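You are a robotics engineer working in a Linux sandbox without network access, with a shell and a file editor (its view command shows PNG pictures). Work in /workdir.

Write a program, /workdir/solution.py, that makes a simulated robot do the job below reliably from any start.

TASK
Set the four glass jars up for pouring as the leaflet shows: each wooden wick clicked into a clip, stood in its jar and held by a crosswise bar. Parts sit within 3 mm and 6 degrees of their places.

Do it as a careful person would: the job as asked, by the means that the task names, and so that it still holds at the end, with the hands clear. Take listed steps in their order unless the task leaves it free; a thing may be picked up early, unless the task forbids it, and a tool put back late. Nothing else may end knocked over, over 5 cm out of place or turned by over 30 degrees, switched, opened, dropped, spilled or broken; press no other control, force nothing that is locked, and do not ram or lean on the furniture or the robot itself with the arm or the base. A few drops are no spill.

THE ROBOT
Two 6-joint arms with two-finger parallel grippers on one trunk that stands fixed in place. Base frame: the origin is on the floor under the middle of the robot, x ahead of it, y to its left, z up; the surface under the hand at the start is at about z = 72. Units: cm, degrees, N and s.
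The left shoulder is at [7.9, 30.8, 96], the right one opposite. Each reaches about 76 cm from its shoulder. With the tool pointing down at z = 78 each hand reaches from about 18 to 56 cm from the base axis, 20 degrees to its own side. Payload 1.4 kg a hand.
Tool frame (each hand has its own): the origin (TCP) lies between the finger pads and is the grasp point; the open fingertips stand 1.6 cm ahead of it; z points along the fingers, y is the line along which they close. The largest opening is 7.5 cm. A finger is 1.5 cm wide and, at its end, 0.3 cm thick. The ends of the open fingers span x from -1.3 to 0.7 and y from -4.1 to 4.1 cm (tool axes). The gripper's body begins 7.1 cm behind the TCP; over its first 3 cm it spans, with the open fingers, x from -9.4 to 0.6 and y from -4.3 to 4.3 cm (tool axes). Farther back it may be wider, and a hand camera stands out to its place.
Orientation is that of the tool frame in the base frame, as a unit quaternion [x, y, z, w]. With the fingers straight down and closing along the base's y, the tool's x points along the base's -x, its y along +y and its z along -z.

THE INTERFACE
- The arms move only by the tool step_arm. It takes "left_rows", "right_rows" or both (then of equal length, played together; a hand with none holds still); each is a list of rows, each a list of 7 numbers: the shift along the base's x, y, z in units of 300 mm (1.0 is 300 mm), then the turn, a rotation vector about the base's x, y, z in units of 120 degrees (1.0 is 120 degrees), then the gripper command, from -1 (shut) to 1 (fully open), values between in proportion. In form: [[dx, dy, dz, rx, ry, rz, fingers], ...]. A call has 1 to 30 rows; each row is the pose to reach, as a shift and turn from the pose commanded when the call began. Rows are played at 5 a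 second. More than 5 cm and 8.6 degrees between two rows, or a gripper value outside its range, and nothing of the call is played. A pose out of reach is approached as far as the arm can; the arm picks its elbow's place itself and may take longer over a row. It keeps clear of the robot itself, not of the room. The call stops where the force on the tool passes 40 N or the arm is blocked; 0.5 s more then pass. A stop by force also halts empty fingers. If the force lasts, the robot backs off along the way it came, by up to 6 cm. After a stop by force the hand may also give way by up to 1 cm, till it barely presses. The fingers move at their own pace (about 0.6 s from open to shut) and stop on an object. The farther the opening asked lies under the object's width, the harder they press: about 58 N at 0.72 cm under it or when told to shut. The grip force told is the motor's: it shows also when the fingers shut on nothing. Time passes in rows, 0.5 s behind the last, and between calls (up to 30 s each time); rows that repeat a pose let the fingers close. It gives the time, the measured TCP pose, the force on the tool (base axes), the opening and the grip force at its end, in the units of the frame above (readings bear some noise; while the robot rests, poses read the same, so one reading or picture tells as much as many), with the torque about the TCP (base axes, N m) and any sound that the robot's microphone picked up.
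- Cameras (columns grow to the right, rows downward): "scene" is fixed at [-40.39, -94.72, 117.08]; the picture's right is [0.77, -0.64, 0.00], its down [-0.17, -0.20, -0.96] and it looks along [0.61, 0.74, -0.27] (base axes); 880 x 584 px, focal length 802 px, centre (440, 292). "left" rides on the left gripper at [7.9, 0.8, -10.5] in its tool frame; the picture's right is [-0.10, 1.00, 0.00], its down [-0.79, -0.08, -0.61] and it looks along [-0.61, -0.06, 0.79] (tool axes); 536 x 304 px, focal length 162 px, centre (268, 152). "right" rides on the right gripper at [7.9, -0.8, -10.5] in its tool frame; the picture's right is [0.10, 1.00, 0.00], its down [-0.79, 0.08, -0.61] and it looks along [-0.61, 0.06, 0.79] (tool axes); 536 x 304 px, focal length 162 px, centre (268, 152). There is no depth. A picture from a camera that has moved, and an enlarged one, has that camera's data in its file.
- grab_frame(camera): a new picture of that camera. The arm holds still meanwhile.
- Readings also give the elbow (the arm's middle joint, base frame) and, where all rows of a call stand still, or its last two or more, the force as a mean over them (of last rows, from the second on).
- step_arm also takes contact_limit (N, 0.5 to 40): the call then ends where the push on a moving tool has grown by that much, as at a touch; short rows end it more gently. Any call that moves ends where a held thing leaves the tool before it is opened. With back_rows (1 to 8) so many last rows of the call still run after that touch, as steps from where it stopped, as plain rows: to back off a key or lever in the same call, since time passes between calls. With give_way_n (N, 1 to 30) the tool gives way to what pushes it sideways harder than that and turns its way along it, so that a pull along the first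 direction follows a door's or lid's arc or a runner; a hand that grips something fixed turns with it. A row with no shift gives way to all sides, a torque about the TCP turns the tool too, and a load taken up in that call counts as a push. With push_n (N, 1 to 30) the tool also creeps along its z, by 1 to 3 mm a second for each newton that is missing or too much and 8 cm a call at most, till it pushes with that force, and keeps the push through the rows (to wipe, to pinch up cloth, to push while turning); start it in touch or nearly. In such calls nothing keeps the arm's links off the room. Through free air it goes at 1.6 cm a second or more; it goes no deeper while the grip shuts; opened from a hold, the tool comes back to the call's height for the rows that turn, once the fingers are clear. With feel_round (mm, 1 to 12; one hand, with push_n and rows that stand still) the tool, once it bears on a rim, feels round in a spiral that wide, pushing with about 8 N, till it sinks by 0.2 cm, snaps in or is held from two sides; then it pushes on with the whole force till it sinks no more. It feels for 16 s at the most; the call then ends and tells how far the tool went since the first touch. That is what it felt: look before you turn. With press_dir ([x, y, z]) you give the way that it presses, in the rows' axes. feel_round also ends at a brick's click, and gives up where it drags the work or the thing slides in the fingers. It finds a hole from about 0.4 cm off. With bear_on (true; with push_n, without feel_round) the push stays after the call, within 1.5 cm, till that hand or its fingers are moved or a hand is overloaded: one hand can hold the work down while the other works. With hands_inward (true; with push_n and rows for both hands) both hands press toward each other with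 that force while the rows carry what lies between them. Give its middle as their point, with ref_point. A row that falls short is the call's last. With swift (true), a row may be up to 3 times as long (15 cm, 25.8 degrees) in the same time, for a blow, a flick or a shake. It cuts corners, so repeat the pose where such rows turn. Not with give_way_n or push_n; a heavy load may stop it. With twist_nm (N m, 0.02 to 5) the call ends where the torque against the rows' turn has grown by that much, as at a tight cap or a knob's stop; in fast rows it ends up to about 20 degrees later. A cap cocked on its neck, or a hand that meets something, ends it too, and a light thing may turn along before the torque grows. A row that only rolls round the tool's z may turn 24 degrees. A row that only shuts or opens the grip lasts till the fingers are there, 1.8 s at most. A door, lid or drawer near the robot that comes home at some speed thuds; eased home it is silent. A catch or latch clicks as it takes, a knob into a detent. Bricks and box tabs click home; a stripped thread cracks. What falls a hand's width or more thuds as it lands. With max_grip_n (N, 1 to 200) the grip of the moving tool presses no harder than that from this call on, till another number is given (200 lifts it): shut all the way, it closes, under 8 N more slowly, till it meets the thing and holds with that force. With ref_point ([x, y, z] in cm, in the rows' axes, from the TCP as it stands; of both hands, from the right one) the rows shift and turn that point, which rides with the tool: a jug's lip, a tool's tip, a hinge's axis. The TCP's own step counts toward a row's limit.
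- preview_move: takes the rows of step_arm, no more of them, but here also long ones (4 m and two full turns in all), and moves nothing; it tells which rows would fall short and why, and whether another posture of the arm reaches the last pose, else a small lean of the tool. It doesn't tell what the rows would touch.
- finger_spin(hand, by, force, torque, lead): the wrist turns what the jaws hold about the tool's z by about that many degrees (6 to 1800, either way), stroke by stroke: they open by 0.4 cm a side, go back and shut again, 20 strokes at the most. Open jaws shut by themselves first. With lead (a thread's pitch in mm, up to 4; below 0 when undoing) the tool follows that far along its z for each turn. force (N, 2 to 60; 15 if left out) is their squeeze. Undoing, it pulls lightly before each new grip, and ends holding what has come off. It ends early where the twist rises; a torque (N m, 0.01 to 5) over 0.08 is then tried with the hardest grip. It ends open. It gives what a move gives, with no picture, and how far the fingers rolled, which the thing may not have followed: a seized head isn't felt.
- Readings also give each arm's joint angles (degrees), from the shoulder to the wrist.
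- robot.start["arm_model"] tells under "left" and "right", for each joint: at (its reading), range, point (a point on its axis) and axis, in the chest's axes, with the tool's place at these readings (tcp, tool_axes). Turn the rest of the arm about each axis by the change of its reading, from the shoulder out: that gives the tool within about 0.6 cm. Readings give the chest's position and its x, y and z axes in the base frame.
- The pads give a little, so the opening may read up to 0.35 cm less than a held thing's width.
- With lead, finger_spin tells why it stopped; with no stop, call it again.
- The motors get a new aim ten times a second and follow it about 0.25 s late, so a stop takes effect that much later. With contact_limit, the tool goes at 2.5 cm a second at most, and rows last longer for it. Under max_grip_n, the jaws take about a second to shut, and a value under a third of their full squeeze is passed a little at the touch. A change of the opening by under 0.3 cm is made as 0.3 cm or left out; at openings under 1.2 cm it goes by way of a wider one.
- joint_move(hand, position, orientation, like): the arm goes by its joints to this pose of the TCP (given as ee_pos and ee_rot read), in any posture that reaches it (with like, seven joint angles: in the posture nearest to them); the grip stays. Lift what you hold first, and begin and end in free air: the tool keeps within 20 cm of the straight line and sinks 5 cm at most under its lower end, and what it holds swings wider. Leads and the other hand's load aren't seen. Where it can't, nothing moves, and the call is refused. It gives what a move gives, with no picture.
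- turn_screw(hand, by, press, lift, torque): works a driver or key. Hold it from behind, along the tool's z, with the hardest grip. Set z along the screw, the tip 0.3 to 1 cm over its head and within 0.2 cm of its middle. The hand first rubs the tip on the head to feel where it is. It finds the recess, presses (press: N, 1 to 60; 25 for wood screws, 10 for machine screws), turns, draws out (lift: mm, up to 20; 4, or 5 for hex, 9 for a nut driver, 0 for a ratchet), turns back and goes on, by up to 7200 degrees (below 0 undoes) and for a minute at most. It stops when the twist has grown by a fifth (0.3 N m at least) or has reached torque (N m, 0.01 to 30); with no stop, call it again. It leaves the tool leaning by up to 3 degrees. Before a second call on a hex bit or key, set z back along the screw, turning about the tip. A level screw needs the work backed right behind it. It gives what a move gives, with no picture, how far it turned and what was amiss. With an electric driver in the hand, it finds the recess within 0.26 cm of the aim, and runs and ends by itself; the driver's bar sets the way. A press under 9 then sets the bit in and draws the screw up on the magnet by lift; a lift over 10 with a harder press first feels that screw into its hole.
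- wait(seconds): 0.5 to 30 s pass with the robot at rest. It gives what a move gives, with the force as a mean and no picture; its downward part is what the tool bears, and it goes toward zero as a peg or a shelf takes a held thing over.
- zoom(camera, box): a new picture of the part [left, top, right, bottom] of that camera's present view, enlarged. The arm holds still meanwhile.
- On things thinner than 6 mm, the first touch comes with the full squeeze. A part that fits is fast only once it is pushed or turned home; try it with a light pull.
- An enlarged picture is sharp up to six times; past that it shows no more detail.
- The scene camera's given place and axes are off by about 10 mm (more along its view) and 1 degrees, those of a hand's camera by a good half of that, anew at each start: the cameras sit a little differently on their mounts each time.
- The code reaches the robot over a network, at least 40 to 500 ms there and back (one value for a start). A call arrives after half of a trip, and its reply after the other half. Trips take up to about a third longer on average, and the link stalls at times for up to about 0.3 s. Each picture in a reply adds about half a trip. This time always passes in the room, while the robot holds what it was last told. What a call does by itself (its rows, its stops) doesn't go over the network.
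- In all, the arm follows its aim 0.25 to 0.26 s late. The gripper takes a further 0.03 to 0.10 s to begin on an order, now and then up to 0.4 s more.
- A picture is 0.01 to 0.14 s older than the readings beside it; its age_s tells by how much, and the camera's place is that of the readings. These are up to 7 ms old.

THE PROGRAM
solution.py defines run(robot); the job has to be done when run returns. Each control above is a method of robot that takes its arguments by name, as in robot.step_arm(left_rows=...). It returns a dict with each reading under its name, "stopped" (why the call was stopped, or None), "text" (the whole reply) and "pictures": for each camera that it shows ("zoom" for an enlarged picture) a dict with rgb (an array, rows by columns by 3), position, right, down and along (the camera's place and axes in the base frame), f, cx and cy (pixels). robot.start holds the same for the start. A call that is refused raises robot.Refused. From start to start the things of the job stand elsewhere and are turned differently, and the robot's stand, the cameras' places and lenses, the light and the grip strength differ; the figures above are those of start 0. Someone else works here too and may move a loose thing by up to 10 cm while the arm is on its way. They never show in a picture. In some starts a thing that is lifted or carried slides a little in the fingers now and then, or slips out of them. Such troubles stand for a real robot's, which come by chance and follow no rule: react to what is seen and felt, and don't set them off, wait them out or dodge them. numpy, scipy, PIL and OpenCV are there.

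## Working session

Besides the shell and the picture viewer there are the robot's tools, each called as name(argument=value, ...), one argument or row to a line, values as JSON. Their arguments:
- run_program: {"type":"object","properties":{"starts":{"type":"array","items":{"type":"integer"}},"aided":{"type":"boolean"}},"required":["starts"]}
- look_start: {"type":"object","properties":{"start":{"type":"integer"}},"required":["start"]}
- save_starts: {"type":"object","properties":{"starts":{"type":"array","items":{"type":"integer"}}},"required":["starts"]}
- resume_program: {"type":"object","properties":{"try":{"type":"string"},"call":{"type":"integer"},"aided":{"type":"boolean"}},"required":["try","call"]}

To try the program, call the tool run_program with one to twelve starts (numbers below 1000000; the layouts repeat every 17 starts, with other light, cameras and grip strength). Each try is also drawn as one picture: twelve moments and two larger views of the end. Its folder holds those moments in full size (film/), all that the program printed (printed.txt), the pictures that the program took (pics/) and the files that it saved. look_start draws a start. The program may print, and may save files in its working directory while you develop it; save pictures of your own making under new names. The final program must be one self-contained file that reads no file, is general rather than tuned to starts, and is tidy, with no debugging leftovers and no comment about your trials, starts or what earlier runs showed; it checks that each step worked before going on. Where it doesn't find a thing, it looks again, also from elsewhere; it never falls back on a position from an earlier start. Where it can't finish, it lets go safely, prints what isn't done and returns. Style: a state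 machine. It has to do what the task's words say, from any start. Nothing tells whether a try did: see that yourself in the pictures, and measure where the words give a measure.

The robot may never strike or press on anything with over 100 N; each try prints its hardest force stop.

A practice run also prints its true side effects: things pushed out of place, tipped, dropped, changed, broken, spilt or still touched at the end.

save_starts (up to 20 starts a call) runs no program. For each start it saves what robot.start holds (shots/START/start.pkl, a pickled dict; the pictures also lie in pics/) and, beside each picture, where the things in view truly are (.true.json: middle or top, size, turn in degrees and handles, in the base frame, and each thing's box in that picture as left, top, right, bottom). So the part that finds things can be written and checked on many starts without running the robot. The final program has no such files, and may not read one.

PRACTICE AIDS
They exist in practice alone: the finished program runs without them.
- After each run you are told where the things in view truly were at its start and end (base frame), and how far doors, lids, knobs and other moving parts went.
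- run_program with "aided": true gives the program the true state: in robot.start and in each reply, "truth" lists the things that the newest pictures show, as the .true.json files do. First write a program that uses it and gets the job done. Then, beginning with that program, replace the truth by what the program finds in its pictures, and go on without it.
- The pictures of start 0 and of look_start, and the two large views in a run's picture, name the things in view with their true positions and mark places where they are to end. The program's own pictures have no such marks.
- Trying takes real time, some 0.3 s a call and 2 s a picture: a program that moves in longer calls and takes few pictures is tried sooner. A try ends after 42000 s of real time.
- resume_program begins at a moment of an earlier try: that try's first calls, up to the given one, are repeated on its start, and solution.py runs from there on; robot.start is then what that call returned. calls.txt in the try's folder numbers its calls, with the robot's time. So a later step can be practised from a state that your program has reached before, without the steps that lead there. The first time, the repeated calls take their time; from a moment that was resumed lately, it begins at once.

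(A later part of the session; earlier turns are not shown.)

```bash
cd /workdir && cat src/scene.py
```

```text
@dataclass(eq=False)
class Thing:
    kind: Kind
    place: np.ndarray
    pocket: int = None                          # the pocket at which it has been put
    done: bool = False                          # it was seen to sit there as it should
    tried: list = field(default_factory=list)   # the grasps with which something went wrong

    @property
    def corners(self):
        return apply(self.place, self.kind.shape.corners)

    @property
    def middle(self):
        return apply(self.place, self.kind.bulk[3] / 2 * Z)

    @property
    def fallen(self):
        return tilt(self.place) > 45

    def hover(self, grasp):
        """The pose of the tool from which it comes down to a grasp."""
        way = Z if self.fallen else self.place[:3, 2]
        return pose(None, way * self.kind.hover) @ self.place @ grasp.tool


def distances(points, place, bulk):
    """How far points lie from a box with rounded upright edges."""
    length, width, rounding, height = bulk
    local = apply(inverse(place), points)
    beside = np.linalg.norm(np.maximum(np.abs(local[..., :2]) - (length, width), 0), axis=-1) - rounding
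    return np.hypot(np.maximum(beside, 0), np.maximum(np.abs(local[..., 2] - height / 2) - height / 2, 0))


def hull_points(kind):
    """Points all round a thing, in its own frame."""
    length, width, rounding, height = kind.bulk
    ring = circle(0, 0, 0, 1, 12)[0]
    ring = ring * rounding + np.clip(ring * 1.5, -1, 1) * (length, width, 0)
    return np.vstack([ring + z * Z for z in np.linspace(0, height, 2 + int(height / 2.5))])


class Scene:
    """What is known of the things on the table."""
    TRUNK = shift(0, 0, 60), (17.8, 60, 0, 27.5)

    def __init__(self):
        self.kit, self.jig = None, None
        self.things, self.lost = [], []
        self.stands = []    # where jars stood on the tray
        self.blocked = []   # spots at which nothing could be set down
        self.voids = []     # points at which a close look did not bear a thing out

    def missing(self, kind):
        """How many things of a kind are not known to lie anywhere."""
        if kind is STALK:
            return min(self.missing(WICK), self.missing(CLIP))
        return 4 - sum(thing.kind is kind or thing.kind is STALK and kind in (WICK, CLIP) for thing in self.things)

    def enter(self, kind, place):
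        """A thing is seen at this pose. Gives it as it is known, or None if another thing takes up that room."""
        new = Thing(kind, place)
        for thing in self.things + self.lost:
            if distances(new.middle, thing.place, thing.kind.bulk) < 0.5:
                if thing.kind is kind:
                    new = thing
                    break
                if thing in self.things and (thing.kind is not JAR or thing.pocket is None):
                    return None
        if not new.done:
            new.place, new.pocket = place, self.pocket_at(place[:3, 3])
        if new not in self.things:
            self.things.append(new)
        self.lost = [thing for thing in self.lost if thing is not new]
        return new

    def loose(self, kind):
        return [thing for thing in self.things if thing.kind is kind and not thing.done]

    def at_pocket(self, kind, pocket):
        return next((thing for thing in self.things if thing.kind is kind and thing.pocket == pocket), None)

    def inserts(self, pocket):
        """The wick and the bar that have been put at a pocket."""
        return [thing for thing in self.things if thing.pocket == pocket and thing.kind in (STALK, BAR)]

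    def seated(self, kind, pocket):
        return any(thing.kind is kind and thing.pocket == pocket and thing.done for thing in self.things)

    def ready_clips(self):
        return [clip for clip in self.loose(CLIP) if tilt(clip.place) < 4 and len(clip.tried) < 2]

    def racked(self, thing):
        return thing.kind is WICK and distances(apply(thing.place, Z), self.kit.place, KIT.bulk) == 0

    def seat(self, kind, pocket):
        """Where a thing belongs in a pocket: crosswise to the jig."""
        return self.jig.place @ upright(Jig.POCKETS[pocket], 0, Jig.FLOOR + kind.seat, 90)

    def pocket_at(self, point):
        """The pocket that a point lies over, or None."""
        return next((k for k in range(4) if apart(self.seat(JAR, k), pose(None, point)) < Jar.RADIUS), None)

    def floor(self, kind, point):
        """The height at which a thing stands at a point."""
        pocket = self.pocket_at(point)
        if pocket is not None:
            return self.seat(STALK if kind is CLIP else kind, pocket)[2, 3]
        return TABLE + Jig.TOP if self.beside_jig(point) == 0 else self.ground(point)

    def homes(self, kind):
        """The places off the table where a thing that is missed may yet stand."""
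        if kind is WICK:
            return [self.kit.place @ shift(0, y, MAT) for y in Kit.SLOTS]
        return [self.seat(kind, k) for k in range(4) if kind is not CLIP and not self.at_pocket(kind, k)]

    def inset(self, points):
        """How far inside the mat's rim points lie."""
        x, y, _ = apply(inverse(self.kit.place), points).T
        return np.minimum(np.minimum(x - Kit.NEAR, Kit.FAR - x), Kit.SIDE - np.abs(y))

    def ground(self, points):
        return TABLE + MAT * (self.inset(points) > 0)

    def beside_jig(self, point):
        """How far a point lies beside the jig."""
        return float(distances(np.r_[point[:2], TABLE], self.jig.place, JIG.bulk))

    def toward_tray(self, points):
        """How far points lie inside the tray's end of the table."""
        return apply(inverse(self.kit.place), points)[..., 1] - 48

    def bases(self, point):
        """The jig and the mat, the nearer one first."""
        return (self.kit, self.jig) if -self.inset(point) < self.beside_jig(point) else (self.jig, self.kit)

    def move_base(self, base, place):
        """The jig or the mat has been moved, with all that stands on it."""
        change = place @ inverse(base.place)
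        for thing in self.things:
            if thing.pocket is not None if base is self.jig else self.inset(thing.middle) > 0:
                thing.place = change @ thing.place
        base.place = place

    def clearance(self, points, skip=()):
        """How near points come to what stands on the table, to the leaflet behind the rack or to the robot's trunk."""
        boxes = [(thing.place, thing.kind.bulk) for thing in self.things + [self.kit, self.jig] if thing not in skip]
        boxes += [(self.kit.place @ pose(turn(Y, 15), (6, 9, 0)), (2, 24, 0, 34)), self.TRUNK]
        return min(distances(points, place, bulk).min() for place, bulk in boxes)


class Planner:
    """Weighs the ways to take and to put a thing: which hand, turned how, leaning how far."""
    RELAY = 3.0

    def __init__(self, scene, hands):
        self.scene, self.hands = scene, hands

    def effort(self, hand, place, opening, rise, skip):
        """The cost of working at this pose of the tool and coming down to it by rise."""
        points = apply(place, hand_points(opening))
        if hand.stretch(place) > 54 or np.min(points[:, 2] - self.scene.ground(points)) < 0:
            return math.inf
        room = min(self.scene.clearance(points + z * Z, skip) for z in (0, rise / 2, rise))
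        if room < 0.15:
            return math.inf
        blind = max(Scene.TRUNK[1][0] - (place @ hand.mount)[0, 3], 0)
        cost = hand.strain(raised(place, rise)) + 2 * max(1.2 - room, 0) ** 2 + 0.3 * blind
        return cost if math.isinf(cost) else (cost + hand.strain(place)) / 2

    def grasps(self, hand, thing):
        """(cost, grasp) for each way to take a thing."""
        kind, options = thing.kind, []
        for grasp in kind.grasps:
            place = thing.place @ grasp.tool
            limit = 50 if kind is JAR and not thing.fallen else 125
            if thing.fallen == grasp.makeshift and place[2, 2] < -0.5 and hand.aside(place) < limit:
                options.append((grasp.cost + self.effort(hand, place, grasp.opening, kind.hover, [thing]), grasp))
        return sorted((option for option in options if option[0] < math.inf), key=lambda option: option[0])

    @staticmethod
    def releases(kind, grasp, target):
        """The poses in which a thing can be let go so that it takes up the same room."""
        return [target @ pose(turn(Z, yaw)) @ grasp.release for yaw in ((0, 180) if grasp.lays else kind.turns)]

    def putting(self, hand, kind, grasp, target, rise, skip):
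        """(cost, target as turned) for the best way to put a thing there."""
        options = [(math.inf, target)]
        for place in self.releases(kind, grasp, target):
            aside = hand.aside(place @ grasp.tool)
            if aside < (70 if kind is JAR and not grasp.makeshift else 125):
                effort = self.effort(hand, place @ grasp.tool, grasp.width + 1, rise, skip)
                options.append((effort + (aside / 200) ** 2, place))
        return min(options, key=lambda option: option[0])

    def seating(self, hand, thing, grasp, pocket):
        """(cost, seat as turned) for putting a thing in its place at a pocket."""
        kind = STALK if thing.kind is WICK else thing.kind
        if kind is CLIP or grasp.makeshift:
            return math.inf, None
        skip = [thing] + [other for other in self.scene.things if other.pocket == pocket]
        return self.putting(hand, kind, grasp, self.scene.seat(kind, pocket), kind.approach, skip)

    def clicking(self, hand, wick, grasp, clips):
        """(cost, pose of the clip as turned, clip) for the best clip to click a wick into."""
        options = [(math.inf, None, None)]
        for clip in clips:
            cost, place = self.putting(hand, WICK, grasp, clip.place, 3.0, [wick, clip])
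            cost += len(clip.tried) + hand.aside(place @ grasp.tool) / 120 + apart(place, self.scene.jig.place) / 20
            options.append((cost, place, clip))
        return min(options, key=lambda option: option[0])

    @lru_cache(maxsize=None)
    def righting(self, hand, kind, grasp):
        """The cost of setting a fallen thing up again by this grasp, where there is room."""
        places = [upright(36, 0.45 * hand.shoulder[1], TABLE + MAT, yaw) for yaw in self.yaws(kind, grasp)]
        skip = self.scene.things + [self.scene.kit, self.scene.jig]
        cost = min(self.putting(hand, kind, grasp, place, 2.5, skip)[0] for place in places)
        return cost + 2 * self.RELAY * grasp.lays

    def fetching(self, things, pocket):
        """(cost, hand, thing, grasp) for the best way to get one of the things on its way to a pocket."""
        choice = (math.inf, None, None, None)
        for thing in things:
            extra = len(thing.tried) + apart(thing.place, self.scene.seat(JAR, pocket)) / 25
            for hand in self.hands:
                for cost, grasp in self.grasps(hand, thing):
                    cost += extra + 2 * thing.tried.count(grasp)
                    if cost < choice[0] and thing.fallen:
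                        cost += self.righting(hand, thing.kind, grasp)
                    elif cost < choice[0] and thing.kind is WICK:
                        cost += self.clicking(hand, thing, grasp, self.scene.ready_clips())[0]
                    if cost < choice[0]:
                        cost += min(self.seating(hand, thing, grasp, pocket)[0], self.RELAY)
                    if cost < choice[0]:
                        choice = (cost, hand, thing, grasp)
        return choice

    @staticmethod
    def yaws(kind, grasp):
        """The ways in which a spot may be turned."""
        return (0,) if kind is JAR and not grasp.lays else range(0, 180, 30)

    def spots(self, thing, grasp):
        """(cost, pose) of free and level places for a thing: on the mat, on the table to its left, or on the tray."""
        scene, kind, least = self.scene, thing.kind, 1.1 if thing.kind in (BAR, JAR) else 0.9
        outline = np.unique((apply(grasp.rest, [*hull_points(kind), np.zeros(3)]) * (1, 1, 0)).round(2), axis=0)
        places = [(2.0 * grasp.makeshift, place) for place in scene.stands if kind is JAR and not grasp.lays]
        for x, y in np.mgrid[Kit.NEAR:-4:1.5, -8:47:1.5].reshape(2, -1).T:
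            for local in (upright(x, y, 0, yaw) for yaw in self.yaws(kind, grasp)):
                points = apply(scene.kit.place @ local, outline)
                inset, front = scene.inset(points), apply(local, outline)[:, 0].min()
                on_mat = inset.min() > (1.8 if kind is CLIP else 0.5)
                on_table = inset.max() < -0.9 and front > Kit.NEAR - 1.5 and scene.toward_tray(points).max() < 0
                if on_mat or on_table and kind is not CLIP:
                    places.append((0.3 * on_table, raised(scene.kit.place @ local, MAT * on_mat)))
        for cost, place in places:
            room = scene.clearance(apply(place, outline), [thing])
            if room > least:
                failures = sum(apart(place, other) < 3.5 for other in scene.blocked)
                yield cost + 0.5 * max(least + 1.6 - room, 0) + 3 * failures, place

    def onward(self, hand, thing, pocket):
        """The cost of a hand's next step with a thing that has been set down."""
        if thing.kind is CLIP:
            return min(self.clicking(hand, None, grasp, [thing])[0] + grasp.cost for grasp in WICK.grasps[1:5])
        options = self.grasps(hand, thing)
        if thing.fallen:
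            return min([cost + self.righting(hand, thing.kind, grasp) for cost, grasp in options] + [50])
        return min([cost + min(self.seating(hand, thing, grasp, pocket)[0], 8) for cost, grasp in options[:3]] + [50])

    def relaying(self, hand, thing, grasp, pocket):
        """(cost, pose) for the best place to set a thing down so that its next step is easy."""
        kind = thing.kind
        goal = self.scene.kit.place if kind is CLIP else self.scene.seat(JAR, pocket)
        nearest = min(self.hands, key=lambda other: np.linalg.norm(goal[:3, 3] - other.shoulder))
        other = next(other for other in self.hands if other is not hand)
        taker = hand if grasp.lays else nearest if kind is CLIP or grasp.makeshift else other
        takes = [grasp.rest @ way.tool for way in (WICK if kind is CLIP else kind).grasps
                 if way.makeshift == grasp.lays and not way.lays and way.cost < 0.3]

        def guess(spot):
            put = min(hand.stretch(place @ grasp.tool) for place in self.releases(kind, grasp, spot[1]))
            take = min(taker.stretch(spot[1] @ take) for take in takes if take[2, 2] < 0)
            return spot[0] + (max(put - 47, 0) ** 2 + max(take - 47, 0) ** 2) / 10

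        choice = (math.inf, None)
        for rank, (cost, spot) in enumerate(sorted(self.spots(thing, grasp), key=guess)):
            if rank > 15 and choice[0] < self.RELAY or rank > 150 and choice[0] < 50:
                break
            effort, place = self.putting(hand, kind, grasp, spot, 2.5, [thing])
            if cost + effort < choice[0]:
                cost += effort + self.onward(taker, Thing(kind, spot @ grasp.rest), pocket)
                choice = min(choice, (cost, place), key=lambda option: option[0])
        return choice
```

```bash
cd /workdir && grep -n -E "^(==|scan|survey|chosen|TROUBLE|find clip)" runs/044_start146/dbg.txt | sed -n 1,400p | awk 'NR<20 || /scan|survey|search|clip|TROUBLE/' | cut -c1-200 | head -120; cat scan_test.py; cat dev.py; cat src/dbg.py
```

```text
from dev import *
import time,re
load('sight')
from dev import *
def pz(t): return np.r_[t[:3,3],np.degrees(np.cross(Z,t[:3,2])[:2]),heading(t)]
def truth(start):
    out={}
    for f in glob.glob(f'shots/{start%17}/pics/*.true.json'):
        for t in json.load(open(f))['things']: out[(t['name'],tuple(t['centre']))]=t
    return list(out.values())
def shots(vs,c): return [(v,m,h) for v,(m,h) in zip(vs,[(c+(x,y,0),(7,10)) for x in (-6,6) for y in (-9,9)]+[(c,(14,20))])]
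for run in sys.argv[1:]:
  for d in sorted(glob.glob(f'runs/{run}*')):
    start=int(d.split('start')[1]); V=views(d[5:]+'/.'[:0]) ; T=truth(start)
    cs=[np.array([float(x) for x in m.split()]) for m in re.findall(r'survey centre \[(.*)\]',open(d+'/dbg.txt').read())]
    sv=[n for n in V if V[n][1]=='survey']
    sc=Scene(); c=cs[0]
    kit=[V[n][2][0][1] for n in V if V[n][1]=='anchor'][0]; sc.kit=Thing(KIT,upright(*kit[:2,3],72,heading(kit))); sc.kit.place[:2,3]=(c+11.5*sc.kit.place[:3,0])[:2]
    S=Sight(sc)
    for i,kind,name,yaws in ((0,BAR,'bar',range(0,180,6)),(0,CLIP,'clip',range(0,180,15)),(1,JAR,'jar',(0,))):
        vs=[V[n][0] for n in sv[5*i:5*i+5]]; t=time.time()
        fits=S.spot(shots(vs,cs[i]),kind,np.eye(4),yaws); P=np.array([x['centre'][:2] for x in T if name in x['name']])
        found=[]
        for f in sorted(fits,key=lambda f:-f.score):
            if all(apart(f.place,o.place)>1.8 for o in found): found.append(f)
        print(start,name,'%.1fs'%(time.time()-t),' '.join('%.2f%s%s'%(f.score,'' if np.linalg.norm(P-apply(f.place,kind.bulk[3]/2*Z)[:2],axis=1).min()<2.2 else 'X','' if tilt(f.place)<12 else '(t%d)'%tilt(f.place)) for f in found))
import pickle,json,glob,os,sys
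def load(*parts):
    for p in parts: exec(compile(open(f'/workdir/src/{p}.py').read(),p,'exec'),globals())
load('geo','arm','view','shape')
np.set_printoptions(precision=2,suppress=True,linewidth=200)
def pic(path):
    p=json.load(open(path+'.json')); p['rgb']=cv2.imread(path+'.png')[:,:,::-1].copy(); return p
def draw(view,shape,place,im=None,k=2,col=(0,255,0)):
    if im is None: im=cv2.resize(view.rgb[:,:,::-1],None,fx=k,fy=k,interpolation=cv2.INTER_CUBIC)
    _,px,_=traces(view,shape,place)
    for u in px: cv2.circle(im,tuple(int(round(x*16)) for x in (u+.5)*k-.5),14,col,-1,cv2.LINE_AA,4)
    return im
def tile(ims,cols,name='m'):
    h=max(i.shape[0] for i in ims);w=max(i.shape[1] for i in ims)
    ims=[np.pad(i,((0,h-i.shape[0]),(0,w-i.shape[1]),(0,0))) for i in ims]
    while len(ims)%cols: ims.append(np.zeros_like(ims[0]))
    cv2.imwrite(f'/workdir/v/{name}.jpg',np.vstack([np.hstack(ims[i:i+cols]) for i in range(0,len(ims),cols)]),[1,92])
def deg(g): return np.r_[g[:3],np.degrees(g[3:])]
def shapefit(make,p0,items,spread=(2,2,2,5,5,5),rounds=5,reach=3,sp=None):
    """items: list of [views,place]; joint fit of shape parameters and places"""
    from scipy.optimize import least_squares
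    p=np.array(p0,float)
    for it in range(rounds):
        sh=make(p); obs=[]
        for i,(views,pl) in enumerate(items):
            pl=items[i][1]=track(views,sh,pl,spread,(reach,2)).place
            for v in views:
                pts,px,n=traces(v,sh,pl)
                idx=np.array([np.abs(sh.points-q).sum(1).argmin() for q in pts])
                off,st=edges_near(v,px,n,reach,0.8)
                w=(st/(st+.03))**2*np.exp(-.5*(off/(reach*.5))**2); b=w.argmax(1); a=np.arange(len(b))
                obs.append((i,v,idx,px+n*off[a,b][:,None],n,np.sqrt(w[a,b])))
        def res(x):
            s=make(x[:len(p)]).points
            if len(s)!=len(sh.points): raise Exception('count')
            return np.concatenate([np.sum((v.project(apply(moved(items[i][1],x[len(p)+6*i:][:6]),s[idx]))-u)*n,1)*w for i,v,idx,u,n,w in obs]+[(x[:len(p)]-p0)*(sp if sp is not None else 3)]+[x[len(p):]*.5])
        o=least_squares(res,np.r_[p,np.zeros(6*len(items))],loss='soft_l1',f_scale=.4,max_nfev=8)
        p=o.x[:len(p)]
        for i in range(len(items)): items[i][1]=moved(items[i][1],o.x[len(p)+6*i:][:6])
    print('rms',np.std(o.fun).round(2),'p',np.round(p,3).tolist())
    return p
load('models','hand','scene','sight')
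def note(*a): pass
def show(*a,**k): pass
def unpack(d):
    v=View(dict(rgb=d['rgb'],right=X,down=Y,along=Z,position=(0,0,0),f=d['f'],cx=d['centre'][0]+.5,cy=d['centre'][1]+.5)); v.eye=d['eye'].copy(); v.hidden=d['hidden'].copy(); return v
def bgr(v,mask=True,k=1):
    im=v.rgb[:,:,::-1].copy()
    if mask: cv2.drawContours(im,cv2.findContours(v.hidden,cv2.RETR_LIST,cv2.CHAIN_APPROX_NONE)[0],-1,(255,0,255),1)
    return im if k==1 else cv2.resize(im,None,fx=k,fy=k,interpolation=cv2.INTER_CUBIC)
class Lazy(dict):
        s.path=path
        with open(path,'rb') as f:
            while True:
                at=f.tell()
                try: n=pickle.load(f)[0]
                except EOFError: break
                dict.__setitem__(s,n,at)
    def __getitem__(s,n):
        with open(s.path,'rb') as f:
            f.seek(dict.__getitem__(s,n)); n,name,d,items=pickle.load(f)
        d['rgb']=cv2.imdecode(d['rgb'],1); d['hidden']=cv2.imdecode(d['hidden'],0); return unpack(d),name,items
def views(run): return Lazy(sorted(glob.glob(f"/workdir/runs/{run}*"))[0]+'/views.pkl')

import pickle
np.set_printoptions(precision=2,suppress=True,linewidth=200)
class DBG:
    n=0; calls=0; robot=None; f=None; clock=0
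def deg(g): return np.r_[g[:3],np.degrees(g[3:])]
def pz(t): return np.r_[t[:3,3],np.degrees(np.cross(Z,t[:3,2])[:2]),heading(t)]
def note(*a):
    if DBG.f is None: DBG.f=open('dbg.txt','w')
    print('[%d c%d]'%(DBG.n,DBG.calls),*[round(float(x),2) if isinstance(x,(float,np.floating)) else x for x in a],file=DBG.f,flush=True)
def pack(view): return dict(rgb=view.rgb,eye=view.eye,f=view.f,centre=view.centre,hidden=view.hidden,told=view.told)
def show(name,view,*items,keep=True):
    DBG.n+=1; im=view.rgb[:,:,::-1].copy()
    for (shape,place),col in zip(items,[(0,255,0),(255,255,0),(0,255,255),(255,0,255)]*9):
        for u in traces(view,shape,place)[1]: cv2.circle(im,tuple(int(round(x*16)) for x in u),8,col,-1,cv2.LINE_AA,4)
    cv2.putText(im,'%d %s'%(DBG.n,name),(4,298),0,0.5,(0,255,255),1)
    cv2.imwrite('d%03d.jpg'%DBG.n,im,[1,90])
    if keep:
        d=pack(view); d['rgb']=cv2.imencode('.png',view.rgb)[1]; d['hidden']=cv2.imencode('.png',view.hidden)[1]
        with open('views.pkl','ab') as f: pickle.dump((DBG.n,name,d,[(type(s).__name__,p) for s,p in items]),f)
class Spy:
    def __init__(s,robot): s.r=robot; s.start=robot.start; s.Refused=robot.Refused; s.calls=0; s.truth=robot.start.get('truth')
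    def __getattr__(s,name):
        def call(**k):
            o=getattr(s.r,name)(**k); s.calls+=1; DBG.clock=o.get('clock',DBG.clock); DBG.calls=s.calls
            if o.get('truth'): s.truth=o['truth']
            odd=[l[:200] for l in o['text'].split('\n') if l.strip() and not l.startswith(('clock','left_','right_','chest','left joints','right joints'))]
            if o['stopped'] or (odd and name not in ('zoom','grab_frame')) or [l for l in odd if 'sound' in l or 'hear' in l]: note('REPLY',name,o['stopped'],odd,[k for k in o if not k.startswith(('clock','left_','right_','chest','text','stopped','pictures','truth'))])
            return o
        return call
```

```bash
cd /workdir && cat src/models.py src/shape.py
```

```text
TABLE = 72.0
MAT, TRAY = 0.8, 0.4


class Jar(Shape):
    """A glass from some height up. Only its outline, its mouth and the near half of its floor show well."""
    RADIUS, HEIGHT, FLOOR, BED, HEEL = 2.8, 6.8, 0.45, 0.52, 0.33

    def __init__(self, low=0.0):
        super().__init__(0.3, 0.14, (0, 0, self.HEIGHT))
        for z, radius in ((self.HEIGHT, self.RADIUS), (self.HEIGHT, 2.5), (self.FLOOR, 2.5)):
            self.add(*circle(0, 0, z, radius, 48))
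        self.add(*circle(0, 0, self.HEEL, self.RADIUS - self.HEEL, 48))
        self.low = low
        self.corners = np.vstack([circle(0, 0, z, 2.9, 12)[0] for z in (0, self.HEIGHT)])

    def outline(self, eye):
        over, under = np.sign(eye[2] - self.HEIGHT), np.sign(-eye[2])
        points, outward = self.points.copy(), np.cross(self.tangents, Z)
        facing = np.sum((eye - points) * outward, 1)
        seen = facing * np.repeat([-over, over > 0, -under, -under], 48) > -1.5
        heel = outward[-48:] * abs(eye[2]) - np.outer(np.abs(facing[-48:]), Z)
        points[-48:] += self.HEEL * heel / np.linalg.norm(heel, axis=1, keepdims=True)
        seen &= points[:, 2] >= self.low
        parts = [(points[seen], self.tangents[seen])]
        toward = math.atan2(eye[1], eye[0])
        aside = math.acos(min(1.0, self.RADIUS / max(np.hypot(*eye[:2]), 1e-6)))
        for angle in (toward - aside, toward + aside) if aside > 0.3 else ():
            x, y = self.RADIUS * math.cos(angle), self.RADIUS * math.sin(angle)
            parts.append(segment((x, y, self.low + 0.3), (x, y, 6.6), 0.35))
        return np.vstack([p[0] for p in parts]), np.vstack([p[1] for p in parts])


class Jig(Shape):
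    """The board, x along its row of pockets, with jars in the filled ones."""
    POCKETS = 8.2 * np.array([-1.5, -0.5, 0.5, 1.5])
    TOP, FLOOR = 2.8, 1.03
    JAR = Jar(TOP - FLOOR)

    def __init__(self, filled=()):
        super().__init__(0.8, 0.25, (0, 0, self.TOP))
        self.filled = filled
        self.loop(rectangle(-17.2, 17.2, -5, 5, self.TOP))
        self.loop(rectangle(-17.2, 17.2, -5, 5, 0.3))
        self.block(cuboid(-17.2, 17.2, -5, 5, 0.3, 2.7))
        for k, x in enumerate(self.POCKETS):
            self.add(*circle(x, 0, 2.7, 2.84, 40))
            if k in filled:
                self.block(np.vstack([circle(x, 0, z, 2.8, 12)[0] for z in (self.TOP, self.FLOOR + Jar.HEIGHT)]))

    def outline(self, eye):
        parts = [super().outline(eye)]
        for k, x in enumerate(self.POCKETS):
            if k in self.filled:
                points, tangents = self.JAR.outline(eye - (x, 0, self.FLOOR))
                points, seen = points + (x, 0, self.FLOOR), np.arange(len(points)) % 2 == 0
            else:
                points, tangents = circle(x, 0, self.FLOOR + 0.07, 2.78, 30)
                mouth = points + (eye - points) * (self.TOP - self.FLOOR) / (eye[2] - self.FLOOR)
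                seen = np.hypot(mouth[:, 0] - x, mouth[:, 1]) < 2.74
            parts.append((points[seen], tangents[seen]))
        return np.vstack([p[0] for p in parts]), np.vstack([p[1] for p in parts])


class Kit(Shape):
    """The mat with the wick rack on its far edge; the origin lies under the rack's middle."""
    SLOTS = np.array([8.1, 2.7, -2.7, -8.1])
    NEAR, FAR, SIDE, TOP = -19.55, 1.5, 11.14, 3.25
    MIDDLE = (-11.5, 0.0, 0.0)

    def __init__(self):
        super().__init__(0.7, 0.25, (0, 0, MAT))
        for z in (MAT, self.TOP):
            self.loop(rectangle(-1.62, 1.62, -10.82, 10.82, z))
        self.block(cuboid(-1.62, 1.62, -10.82, 10.82, MAT, self.TOP))
        for y in (-10.82, -5.4, 0, 5.4, 10.82):
            self.edge((-1.62, y, MAT), (-1.62, y, self.TOP), 0.5)
            if abs(y) < 6:
                self.edge((-1.62, y, self.TOP), (1.62, y, self.TOP), 0.5)
        for z in (0.1, 0.7):
            self.loop(rectangle(self.NEAR, self.FAR, -self.SIDE, self.SIDE, z))
        self.block(cuboid(self.NEAR, self.FAR, -self.SIDE, self.SIDE, 0.1, 0.7))


class Wick(Shape):
    """The wooden strip from some height up; it stands upright with its width along x."""
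    LENGTH, HALF, THIN = 9.5, 0.65, 0.06

    def __init__(self, low=0.0):
        super().__init__(0.2, 0.05, (0, 0, (low + self.LENGTH) / 2))
        corners = rectangle(-self.HALF, self.HALF, -self.THIN, self.THIN, low)
        for x, y, z in corners:
            self.edge((x, y, z), (x, y, self.LENGTH), 0.25)
        self.loop(rectangle(-self.HALF, self.HALF, -self.THIN, self.THIN, self.LENGTH), 0.12)
        if not low:
            self.loop(corners, 0.12)
        self.block(cuboid(-self.HALF, self.HALF, -self.THIN, self.THIN, low, self.LENGTH))


class Clip(Shape):
    """A plate with two fins that flare at the top; the slit runs along x."""
    BASE, REST = 0.1, 0.2

    def __init__(self):
        super().__init__(0.15, 0.06, (0, 0, 0.3))
        self.loop(rectangle(-1.1, 1.1, -0.9, 0.9, self.BASE), 0.1)
        self.block(cuboid(-1.1, 1.1, -0.9, 0.9, 0, self.BASE))
        section = [(0.064, 0), (0.064, 0.626), (0.29, 1.225), (0.427, 1.217), (0.192, 0.796), (0.192, 0)]
        for side in (-1, 1):
            ends = [np.array([(x, side * y, self.BASE + z) for y, z in section]) for x in (-0.758, 0.758)]
            self.block(np.vstack([end[[0, 1, 4, 5]] for end in ends]))
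            self.block(np.vstack([end[1:5] for end in ends]))
            for a, b in zip(*ends):
                self.edge(a, b)
            for end in ends:
                self.loop(end)


class Stalk(Clip):
    """A wick that is clicked into its clip."""
    HEIGHT = Clip.BASE + Wick.LENGTH

    def __init__(self):
        super().__init__()
        wick = Wick(0.7)
        self.add(wick.points + self.BASE * Z, wick.tangents)
        self.block(cuboid(-Wick.HALF, Wick.HALF, -Wick.THIN, Wick.THIN, self.BASE, self.HEIGHT))


class Bar(Shape):
    """A slab with a slot, on two feet; its length runs along x."""
    SLAB, TOP = 0.7, 1.6

    def __init__(self):
        super().__init__(0.25, 0.1, (0, 0, self.TOP))
        self.loop(rectangle(-3.8, 3.8, -1.1, 1.1, self.TOP))
        self.loop(rectangle(-0.783, 0.783, -0.129, 0.129, self.TOP), 0.13)
        self.loop(rectangle(-1.12, 1.12, -0.5, 0.5, self.SLAB))
        self.block(cuboid(-3.8, 3.8, -1.1, 1.1, self.SLAB, self.TOP))
        foot = [(3.8, self.TOP), (3.8, 0), (2.99, 0), (2.72, 0.35), (2.72, self.SLAB)]
        for y in (-1.1, 1.1):
            self.edge((-2.72, y, self.SLAB), (2.72, y, self.SLAB))
        for side in (-1, 1):
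            faces = [np.array([(side * x, y, z) for x, z in foot]) for y in (-1.1, 1.1)]
            self.block(np.vstack(faces))
            for face in faces:
                for a, b in zip(face, face[1:]):
                    self.edge(a, b)
            for i in (1, 2):
                self.edge(faces[0][i], faces[1][i])


class Threaded(Stalk):
    """A clipped wick under the bar that holds it."""

    def __init__(self):
        super().__init__()
        rim = Jar.HEIGHT - Jar.BED
        self.block(cuboid(-3.8, 3.8, -1.1, 1.1, rim, rim + Bar.TOP - Bar.SLAB))


class Fingers(Shape):
    """The fingers' outlines as their own camera sees them, in the tool frame less an origin."""

    def __init__(self, width, origin):
        super().__init__(0.12)
        outer = [(0.65, 0.22, 1.46), (0.65, 0.29, 1.16), (0.65, 0.70, -1.19), (0.65, 2.44, -5.34)]
        inner = [(-0.57, 0, 1.46), (-1.33, 0, 0.66), (-1.73, 0, 0.16), (-2.42, 0, -0.84), (-4.0, 0, -3.34)]
        tip = [(0.65, 0.03, 1.59), (0.65, 0.15, 1.59)]
        for side in (-1, 1):
            for line, step in ((outer, None), (inner, None), (tip, 0.02)):
                points = np.array([(x, side * (y + width / 2), z) for x, y, z in line]) - origin
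                    self.edge(a, b, step)


def gripper_blocks(width):
    """The convex parts of a gripper, in its tool frame."""
    sections = [(1.62, -0.6, 0.25), (0.66, -1.4, 0.42), (-1.19, -2.7, 0.75), (-5.34, -5.4, 2.5), (-7.1, -6.6, 3.0)]
    blocks = [cuboid(-9.4, 0.65, -4.8, 4.8, -10.5, -7.0)]
    for side in (-1, 1):
        rings = [rectangle(x, 0.66, side * width / 2, side * (width / 2 + thick), z) for z, x, thick in sections]
        blocks += [np.vstack(pair) for pair in zip(rings, rings[1:])]
    return blocks


def hand_points(width):
    """Points all over a gripper, its camera and its wrist, in the tool frame."""
    points = []
    for z in (1.5, 0.6, -0.5, -1.6, -2.8, -4.2, -5.6):
        far, thick = (np.interp(-z, [-1.62, 1.19, 5.34], sizes) for sizes in ([-0.6, -2.7, -5.4], [0.25, 0.75, 2.5]))
        points += [(x, side * (width / 2 + thick), z) for x in np.linspace(far, 0.65, 3) for side in (-1, 1)]
    points += [(x, y, z) for x in np.linspace(-9.4, 0.6, 5) for y in (-4.8, -2.4, 0, 2.4, 4.8) for z in (-7.1, -10.1)]
    points += [(x, y, -11.5) for x in (3, 5) for y in (-1.5, 1.5)]
    points += [(x, y, z) for x in (6.4, 8.2, 10) for y in (-2.6, 0, 2.6) for z in (-9.3, -13.3)]
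    return np.vstack([points] + [circle(0, 0, z, 4, 8)[0] for z in (-14, -19)])


@dataclass(eq=False)
class Grasp:
    """One way to hold a thing. A makeshift one only serves to set a fallen thing up again."""
    tool: np.ndarray            # the tool's pose in the thing's frame
    width: float
    opening: float
    cost: float = 0.0
    release: np.ndarray = field(default_factory=lambda: np.eye(4))  # its pose over the ground as it is let go
    rest: np.ndarray = field(default_factory=lambda: np.eye(4))     # and as it then comes to rest
    makeshift: bool = False

    @property
    def lays(self):
        """Whether it leaves the thing lying."""
        return tilt(self.rest) > 45


def pinch(yaw, lean, height, pad):
    """The tool's pose that has a point of a thing's axis between the fingers, pad ahead of the TCP."""
    axes = tool_axes(yaw, lean)
    return pose(axes, height * Z - pad * axes[:, 2])


def from_above(yaws, height, pad, width, opening, cost=0.0):
    return [Grasp(pinch(yaw, lean, height, pad), width, opening, cost + ((lean - 18) / 20) ** 2)
            for yaw in yaws for lean in (3, 12, 20, 28, 35, -6, -15)]


def bar_rolls():
    """Grasps that roll a bar most of the way from its side to its feet, or from its back to its side."""
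    for side in (-1, 1):
        on_side = pose(turn(X, 90 * side), (0, side * 1.15, 1.1))
        on_back = pose(turn(X, 180), (0, 0, Bar.TOP))
        for yaw in (0, 180):
            for lean in (0, 15, 28):
                yield Grasp(inverse(on_side) @ pinch(yaw, lean, 1.85, 0.9), 0.9, 2.6, lean / 30,
                            pose(turn(X, 30 * side), (0, 0, 0.55)), makeshift=True)
                yield Grasp(inverse(on_back) @ pinch(yaw, lean, 1.1, 1.1), 2.2, 3.7, lean / 30,
                            pose(turn(X, 118 * side), (0, 0, 1.75)), on_side, True)


def jar_rolls():
    """Grasps across a lying jar that turn it so far that it rocks onto its base, or that only lay it down elsewhere."""
    lying = pose(turn(X, 90), (0, Jar.HEIGHT / 2, Jar.RADIUS))
    for yaw, way in ((90, 1), (270, -1)):
        for lean, left in ((42, 0), (42, 12), (32, 12), (32, 20), (20, 20)):
            tool = inverse(pose(turn(X, 90), 4.0 * Y)) @ pinch(yaw, way * lean, 0, -0.3)
            release = pose(turn(X, left), 2.5 * math.sin(math.radians(left)) * Z)
            yield Grasp(tool, 5.6, 7.3, (left / 18) ** 2, release, makeshift=True)
        for lean in (0, -15, 15, -30):
            tool = inverse(lying) @ pinch(yaw, way * lean, Jar.RADIUS, -0.3)
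            yield Grasp(tool, 5.6, 7.3, abs(lean) / 30, lying, lying, True)


@dataclass(eq=False)
class Kind:
    """How one sort of thing is seen and handled. Lengths in cm, in the thing's own frame."""
    name: str
    shape: Shape
    bulk: tuple                 # half length, half width, rounding and height
    spread: tuple               # how far a pose that was seen before may be off
    step: float = 360           # how finely its turn is searched
    turns: tuple = (0, 180)     # turns about its z that leave it the same
    grasps: list = ()
    force: float = 200.0
    hover: float = 0.0          # how far over the grip the fingers are clear of it
    lift: float = 2.5           # how far it is raised over what it stood on
    seat: float = 0.0           # height of its place over a pocket's floor
    entry: float = 0.0          # how far over that place it first meets something
    slants: list = field(default_factory=list)  # poses over the ground when it leans on an edge
    falls: list = field(default_factory=list)   # poses over the ground when it has fallen over

    @property
    def approach(self):
        """From how far over its place at a pocket it is lowered."""
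        return self.entry + self.lift - 1


JAR = Kind("jar", Jar(), (0, 0, 2.8, 6.8), (1, 1, 0.7, 2.5, 2.5, 0.01), 15, range(0, 360, 20),
           grasps=[*from_above(range(0, 360, 20), 4.6, 0, 5.6, 7.3), *jar_rolls()],
           force=30, hover=5.4, lift=3.6, entry=1.7,
           slants=[pose(turn(turn(Z, yaw) @ X, angle), Z / 2) for yaw in (0, 60, 120) for angle in (8, 20)],
           falls=[pose(turn(X, 88), (0, 3.4, 3.0))])
WICK = Kind("wick", Wick(), (0.65, 0, 0.5, 9.5), (0.3, 0.3, 0.2, 2, 2, 3), 10,
            grasps=from_above((0, 180), 8.9, 0, 0.1, 2.4), hover=3.8)
CLIP = Kind("clip", Clip(), (1.1, 0.9, 0, 1.3), (1, 1, 0.4, 5, 5, 5), 15,
            grasps=from_above((0, 180), 1.3, 0.9, 0.8, 2.6) + from_above((90, 270), 1.3, 0.9, 1.5, 3.2),
            force=20, hover=3.0, slants=[pose(turn(axis, 25)) for axis in (X, Y)])
STALK = Kind("clipped wick", Stalk(), (0.65, 0.3, 0.5, 9.6), (1, 1, 0.3, 2, 2, 4), 15,
             grasps=from_above((0, 180), 9.0, 0, 0.1, 2.4), hover=3.8, seat=Jar.BED, entry=Jar.HEIGHT - 0.5,
             slants=[pose(turn(unit(axis), angle), 0.3 * Z) for axis in (X, Y, X + Y, X - Y) for angle in (13, 21, 29)])
BAR = Kind("bar", Bar(), (3.8, 1.1, 0, 1.6), (1, 1, 0.5, 5, 5, 4), 6,
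           grasps=[*from_above((0, 180), 1.25, 0.9, 2.2, 3.7), *from_above((0, 180), 1.7, 0.9, 2.2, 3.4, 1.0),
                   *bar_rolls()],
           force=30, hover=4.6, seat=Jar.HEIGHT - Bar.SLAB, entry=3.45,
           slants=[pose(turn(X, 22)), pose(turn(Y, 7))],
           falls=[pose(turn(X, 90), (0, 0.8, 1.1)), pose(turn(X, 180), (0, 0, Bar.TOP))])
JIG = Kind("jig", Jig(), (17.2, 5, 0, Jig.TOP), (2, 2, 1.5, 3, 3, 3))
KIT = Kind("mat", Kit(), (1.62, 10.82, 0, Kit.TOP), (2, 2, 1.5, 3, 3, 3))


class Shape:
    """Points along the edges of a thing, and the convex blocks that hide them."""

    def __init__(self, step, cell=0.1, middle=(0, 0, 0)):
        self.step, self.cell, self.middle = step, cell, np.array(middle, float)
        self.blocks, self.corners = [], np.zeros((0, 3))
        self.points, self.tangents = np.zeros((0, 3)), np.zeros((0, 3))

    def add(self, points, tangents):
        self.points = np.vstack([self.points, points])
        self.tangents = np.vstack([self.tangents, np.broadcast_to(tangents, np.shape(points))])

    def edge(self, a, b, step=None):
        self.add(*segment(a, b, step or self.step))

    def loop(self, corners, step=None):
        for a, b in zip(corners, np.roll(corners, -1, 0)):
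            self.edge(a, b, step)

    def block(self, corners):
        self.blocks.append(np.unique(ConvexHull(corners).equations.round(6), axis=0))
        self.corners = np.vstack([self.corners, corners])

    def clear(self, points, eye):
        """Which points no block hides from the eye."""
        seen = np.ones(len(points), bool)
        way = eye - points
        way /= np.linalg.norm(way, axis=1, keepdims=True)
        for planes in self.blocks:
            depth = points @ planes[:, :3].T + planes[:, 3] + 0.004
            slope = way @ planes[:, :3].T
            slope = np.where(np.abs(slope) < 1e-9, 1e-9, slope)
            cross = -depth / slope
            enter = np.where(slope < 0, cross, 0).max(1)
            seen &= np.maximum(enter, 0) >= np.where(slope > 0, cross, 1e9).min(1)
        return seen

    def outline(self, eye):
        seen = self.clear(self.points, eye)
        return self.points[seen], self.tangents[seen]


def segment(a, b, step):
    a, b = np.asarray(a, float), np.asarray(b, float)
    count = max(1, round(np.linalg.norm(b - a) / step))
    return a + np.outer((np.arange(count) + 0.5) / count, b - a), np.tile(unit(b - a), (count, 1))


def circle(x, y, z, radius, count):
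    angles = (np.arange(count) + 0.5) * 2 * np.pi / count
    c, s = np.cos(angles), np.sin(angles)
    return np.c_[x + radius * c, y + radius * s, np.full(count, z)], np.c_[-s, c, 0 * c]


def rectangle(x0, x1, y0, y1, z):
    return np.array([(x0, y0, z), (x1, y0, z), (x1, y1, z), (x0, y1, z)], float)


def cuboid(x0, x1, y0, y1, z0, z1):
    return np.vstack([rectangle(x0, x1, y0, y1, z0), rectangle(x0, x1, y0, y1, z1)])


def traces(view, shape, place):
    """The edge points that a view shows of a thing: own points, pixels and normals."""
    points, tangents = shape.outline(apply(inverse(place), view.eye[:3, 3]))
    world = apply(place, points)
    pixels = view.project(world)
    along = view.project(apply(place, points + 0.01 * tangents)) - pixels
    length = np.linalg.norm(along, axis=1)
    keep = view.shows(pixels) & (length > 0.002 * view.scale(world))
    along = along[keep] / length[keep, None]
    return points[keep], pixels[keep], np.c_[-along[:, 1], along[:, 0]]


def edges_near(view, pixels, normals, reach, blur):
    """For each pixel the steps in colour along its normal: offsets and strengths."""
    offsets = np.arange(-math.ceil(reach) - 2, math.ceil(reach) + 2.5, 0.5)
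    along = np.c_[normals[:, 1], -normals[:, 0]]
    spots = pixels[:, None] + offsets[None, :, None] * normals[:, None]
    profile = sum(sample(view.soft(blur), spots + k * along[:, None]) for k in (-2, -1, 0, 1, 2)) / 5
    slope = np.linalg.norm(profile[:, 2:] - profile[:, :-2], axis=2) * view.shows(spots[:, 1:-1], 1)
    left, middle, right = slope[:, :-2], slope[:, 1:-1], slope[:, 2:]
    peak = (middle > left) & (middle >= right) & (left > 0) & (right > 0)
    fine = 0.25 * (left - right) / np.minimum(left - 2 * middle + right, -1e-9)
    strength = np.where(peak, middle * blur, 0)
    order = np.argsort(-strength, 1)[:, :4]
    return np.take_along_axis(offsets[2:-2] + fine * peak, order, 1), np.take_along_axis(strength, order, 1)


@dataclass
class Fit:
    """A thing's pose as fitted to pictures, and the share of its edges that were seen there."""
    place: np.ndarray
    score: float = 0.0
    count = 0  #D


def stiffness(spread, place, pivot):
    """The weights that hold a pose to within spread (3 in cm, 3 in degrees), which is told in the pivot's frame."""
    change = np.eye(6)
    change[:3, 3:] = np.cross(np.eye(3), pivot[:3, 3] - place[:3, 3]).T
    change = np.kron(np.eye(2), pivot[:3, :3].T) @ change
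    change /= (np.asarray(spread, float) * np.r_[1, 1, 1, np.radians([1, 1, 1])])[:, None]
    return change.T @ change


def track(views, shape, guess, spread, reaches=(8, 4, 2), start=None, pivot=None):
    """Fit a shape's edges to the views. spread: how far guess may be off."""
    prior = stiffness(spread, guess, guess if pivot is None else pivot)
    place = guess if start is None else start
    for reach in reaches:
        found = []
        for view in views:
            points, pixels, normals = traces(view, shape, place)
            if len(points):
                offsets, strengths = edges_near(view, pixels, normals, reach, 0.8 if reach < 6 else 1.2)
                found.append((view, points, pixels, normals, offsets, strengths / (strengths + 0.03)))
        if sum(len(f[1]) for f in found) < 8:
            return Fit(place)
        for width in np.geomspace(reach * 0.6, max(reach * 0.25, 0.6), 5):
            matrix, vector, votes = prior.copy(), prior @ gap(place, guess), []
            for view, points, pixels, normals, offsets, strengths in found:
                world = apply(place, points)
                misses = offsets - np.sum((view.project(world) - pixels) * normals, 1)[:, None]
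                weights = strengths ** 2 * np.exp(-0.5 * (misses / width) ** 2)
                nearest = weights.argmax(1)[:, None]
                miss, weight = (np.take_along_axis(a, nearest, 1)[:, 0] for a in (misses, weights))
                local = (world - view.eye[:3, 3]) @ view.eye[:3, :3]
                pull = np.c_[normals, -np.sum(normals * local[:, :2], 1) / local[:, 2]] * view.f / local[:, 2:]
                pull = pull @ view.eye[:3, :3].T
                rows = np.c_[pull, np.cross(world - place[:3, 3], pull)]
                trust = weight / (1.5 + width) ** 2
                matrix += rows.T @ (rows * trust[:, None])
                vector += rows.T @ (trust * miss)
                votes.append(np.max(strengths * np.exp(-0.5 * (misses / 0.9) ** 2), 1))
            place = moved(place, np.linalg.solve(matrix, vector))
    votes, normals = np.concatenate(votes), np.vstack([f[3] for f in found])
    seen, every = normals.T @ (normals * votes[:, None]), normals.T @ normals
    least = linalg.eigh(seen + 2 * votes.mean() * np.eye(2), every + 2 * np.eye(2))[0][0]
    fit = Fit(place, (votes.mean() + least) / 2 * min(1.0, len(votes) / (0.2 * len(shape.points))))
    fit.count, fit.scatter = len(votes), np.linalg.inv(matrix)  #D
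    return fit


def balance(directions):
    """Weights that add up to one and give the edges of either way an equal say."""
    spread = directions.T @ directions + 0.02 * len(directions) * np.eye(2) + 1e-9
    weights = np.sum(directions @ np.linalg.inv(spread) * directions, 1)
    return weights / max(weights.sum(), 1e-9)


def edge_field(view, xs, ys, height, cell):
    """The directions (as doubled angles) of the picture's edges on a level grid."""
    grid = np.stack(np.broadcast_arrays(xs[None, :], ys[:, None], height), -1)
    pixels = view.project(grid)
    blur = float(np.clip(round(0.5 * cell * float(view.scale(grid.mean((0, 1)))), 1), 0.6, 4))
    flat = sample(view.soft(blur), pixels)
    gx, gy = (cv2.Sobel(flat, cv2.CV_32F, *order) / 8 for order in ((1, 0), (0, 1)))
    power = np.sum(gx * gx + gy * gy, 2)
    ways = np.dstack([np.sum(gx * gx - gy * gy, 2), np.sum(2 * gx * gy, 2)]) / (power + 0.04 ** 2)[..., None]
    return cv2.GaussianBlur((ways * view.shows(pixels, 2)[..., None]).astype(np.float32), (0, 0), 0.7)


def sweep(view, shape, guess, half, yaws, cell, count):
    """Places within half of guess, turned by yaws, where the picture's edges match the shape's.

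    The shape is cut into level slices, and each is matched on its own plane.
    """
    eye, middle = view.eye[:3, 3], apply(guess, shape.middle)
    places = [pose(turn(Z, yaw) @ guess[:3, :3], guess[:3, 3]) for yaw in yaws]
    outlines = [shape.outline(apply(inverse(place), eye)) for place in places]
    points = np.vstack([apply(place, outline[0]) for place, outline in zip(places, outlines)])
    tangents = np.vstack([outline[1] @ place[:3, :3].T for place, outline in zip(places, outlines)])
    owners = np.repeat(np.arange(len(places)), [len(outline[0]) for outline in outlines])
    weights = np.concatenate([balance(tangents[owners == k, :2]) for k in range(len(places))])
    weights = 0.8 * weights + 0.2 / np.bincount(owners)[owners]
    span = np.ceil(np.broadcast_to(half, 2) / cell).astype(int)
    thickness = 2.5 * max(eye[2] - middle[2], 5) / span.max()
    slices = ((points[:, 2].max() - points[:, 2]) / thickness).astype(int)
    scores = np.zeros((len(places), 2 * span[1] + 1, 2 * span[0] + 1), np.float32)
    for part in (slices == index for index in np.unique(slices)):
        height = points[part, 2].mean()
        a, b = (eye[:2] + e[:, :2] * (height - eye[2]) / np.minimum(e[:, 2:], -2)
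                for e in (points[part] - eye, points[part] + 0.01 * tangents[part] - eye))
        angles = 2 * np.arctan2(*(b - a).T[::-1])
        cells = np.round((a - middle[:2]) / cell).astype(int)
        low, high = cells.min(0), cells.max(0)
        kernels = np.zeros((len(places), *(high - low + 1)[::-1], 2), np.float32)
        ways = -np.c_[np.cos(angles), np.sin(angles)] * weights[part, None]
        np.add.at(kernels, (owners[part], *(cells - low).T[::-1]), ways)
        xs, ys = (middle[i] + cell * np.arange(low[i] - span[i], high[i] + span[i] + 1) for i in (0, 1))
        edges = edge_field(view, xs, ys, height, cell)
        scores += np.array([cv2.matchTemplate(edges, kernel, cv2.TM_CCORR) for kernel in kernels])
    peaks = np.argwhere(scores == ndimage.maximum_filter(scores, (3, 5, 5)))
    peaks = peaks[np.argsort(-scores[tuple(peaks.T)])[:count]]
    return [Fit(shift((i - span[0]) * cell, (j - span[1]) * cell, 0) @ places[k], scores[k, j, i]) for k, j, i in peaks]


def candidates(view, shape, guess, spread, half, yaws=(0,), count=4, cell=None):
    """Fits of a shape within half of guess."""
    scale = float(view.scale(apply(guess, shape.middle)))
    cell = cell or max(shape.cell, 1.2 / scale)
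    reach = float(np.clip(2.5 * cell * scale, 5, 12))
    return [track([view], shape, rough.place, spread, (reach, 0.5 * reach + 1, 3, 2))
            for rough in sweep(view, shape, guess, half, yaws, cell, count)]


def best(fits):
    return max(fits, key=lambda fit: fit.score)


def polish(view, shape, fit, guess, spread):
    """A middling fit may have caught the wrong edges: try again from nearer, from farther and from beside it."""
    if not 0.3 < fit.score < 0.7:
        return fit
    middle = apply(fit.place, shape.middle)
    axes = turn(Z, math.degrees(gap(guess, fit.place)[5])) @ guess[:3, :3]
    place, ray = pose(axes, middle - axes @ shape.middle), middle - view.eye[:3, 3]
    steps = [ray * share for share in (-0.06, -0.03, 0.03, 0.06)]
    steps += [axes @ way * length for way, length in ((X, -0.5), (X, 0.5), (X, -0.2), (X, 0.2), (Y, -0.25), (Y, 0.25))]
    other = best([track([view], shape, pose(None, step) @ place, spread, (7, 4, 2)) for step in steps])
    return other if other.score > fit.score + 0.03 else fit


def locate(view, shape, guess, spread, half=0.0, yaws=(0,), count=4):
    """The best fit of a shape at guess or within half of it."""
    fits = [track([view], shape, guess, spread, (10, 6, 3, 2))]
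    fits += candidates(view, shape, guess, spread, half, yaws, count) if half else []
    return polish(view, shape, best(fits), guess, spread)
```

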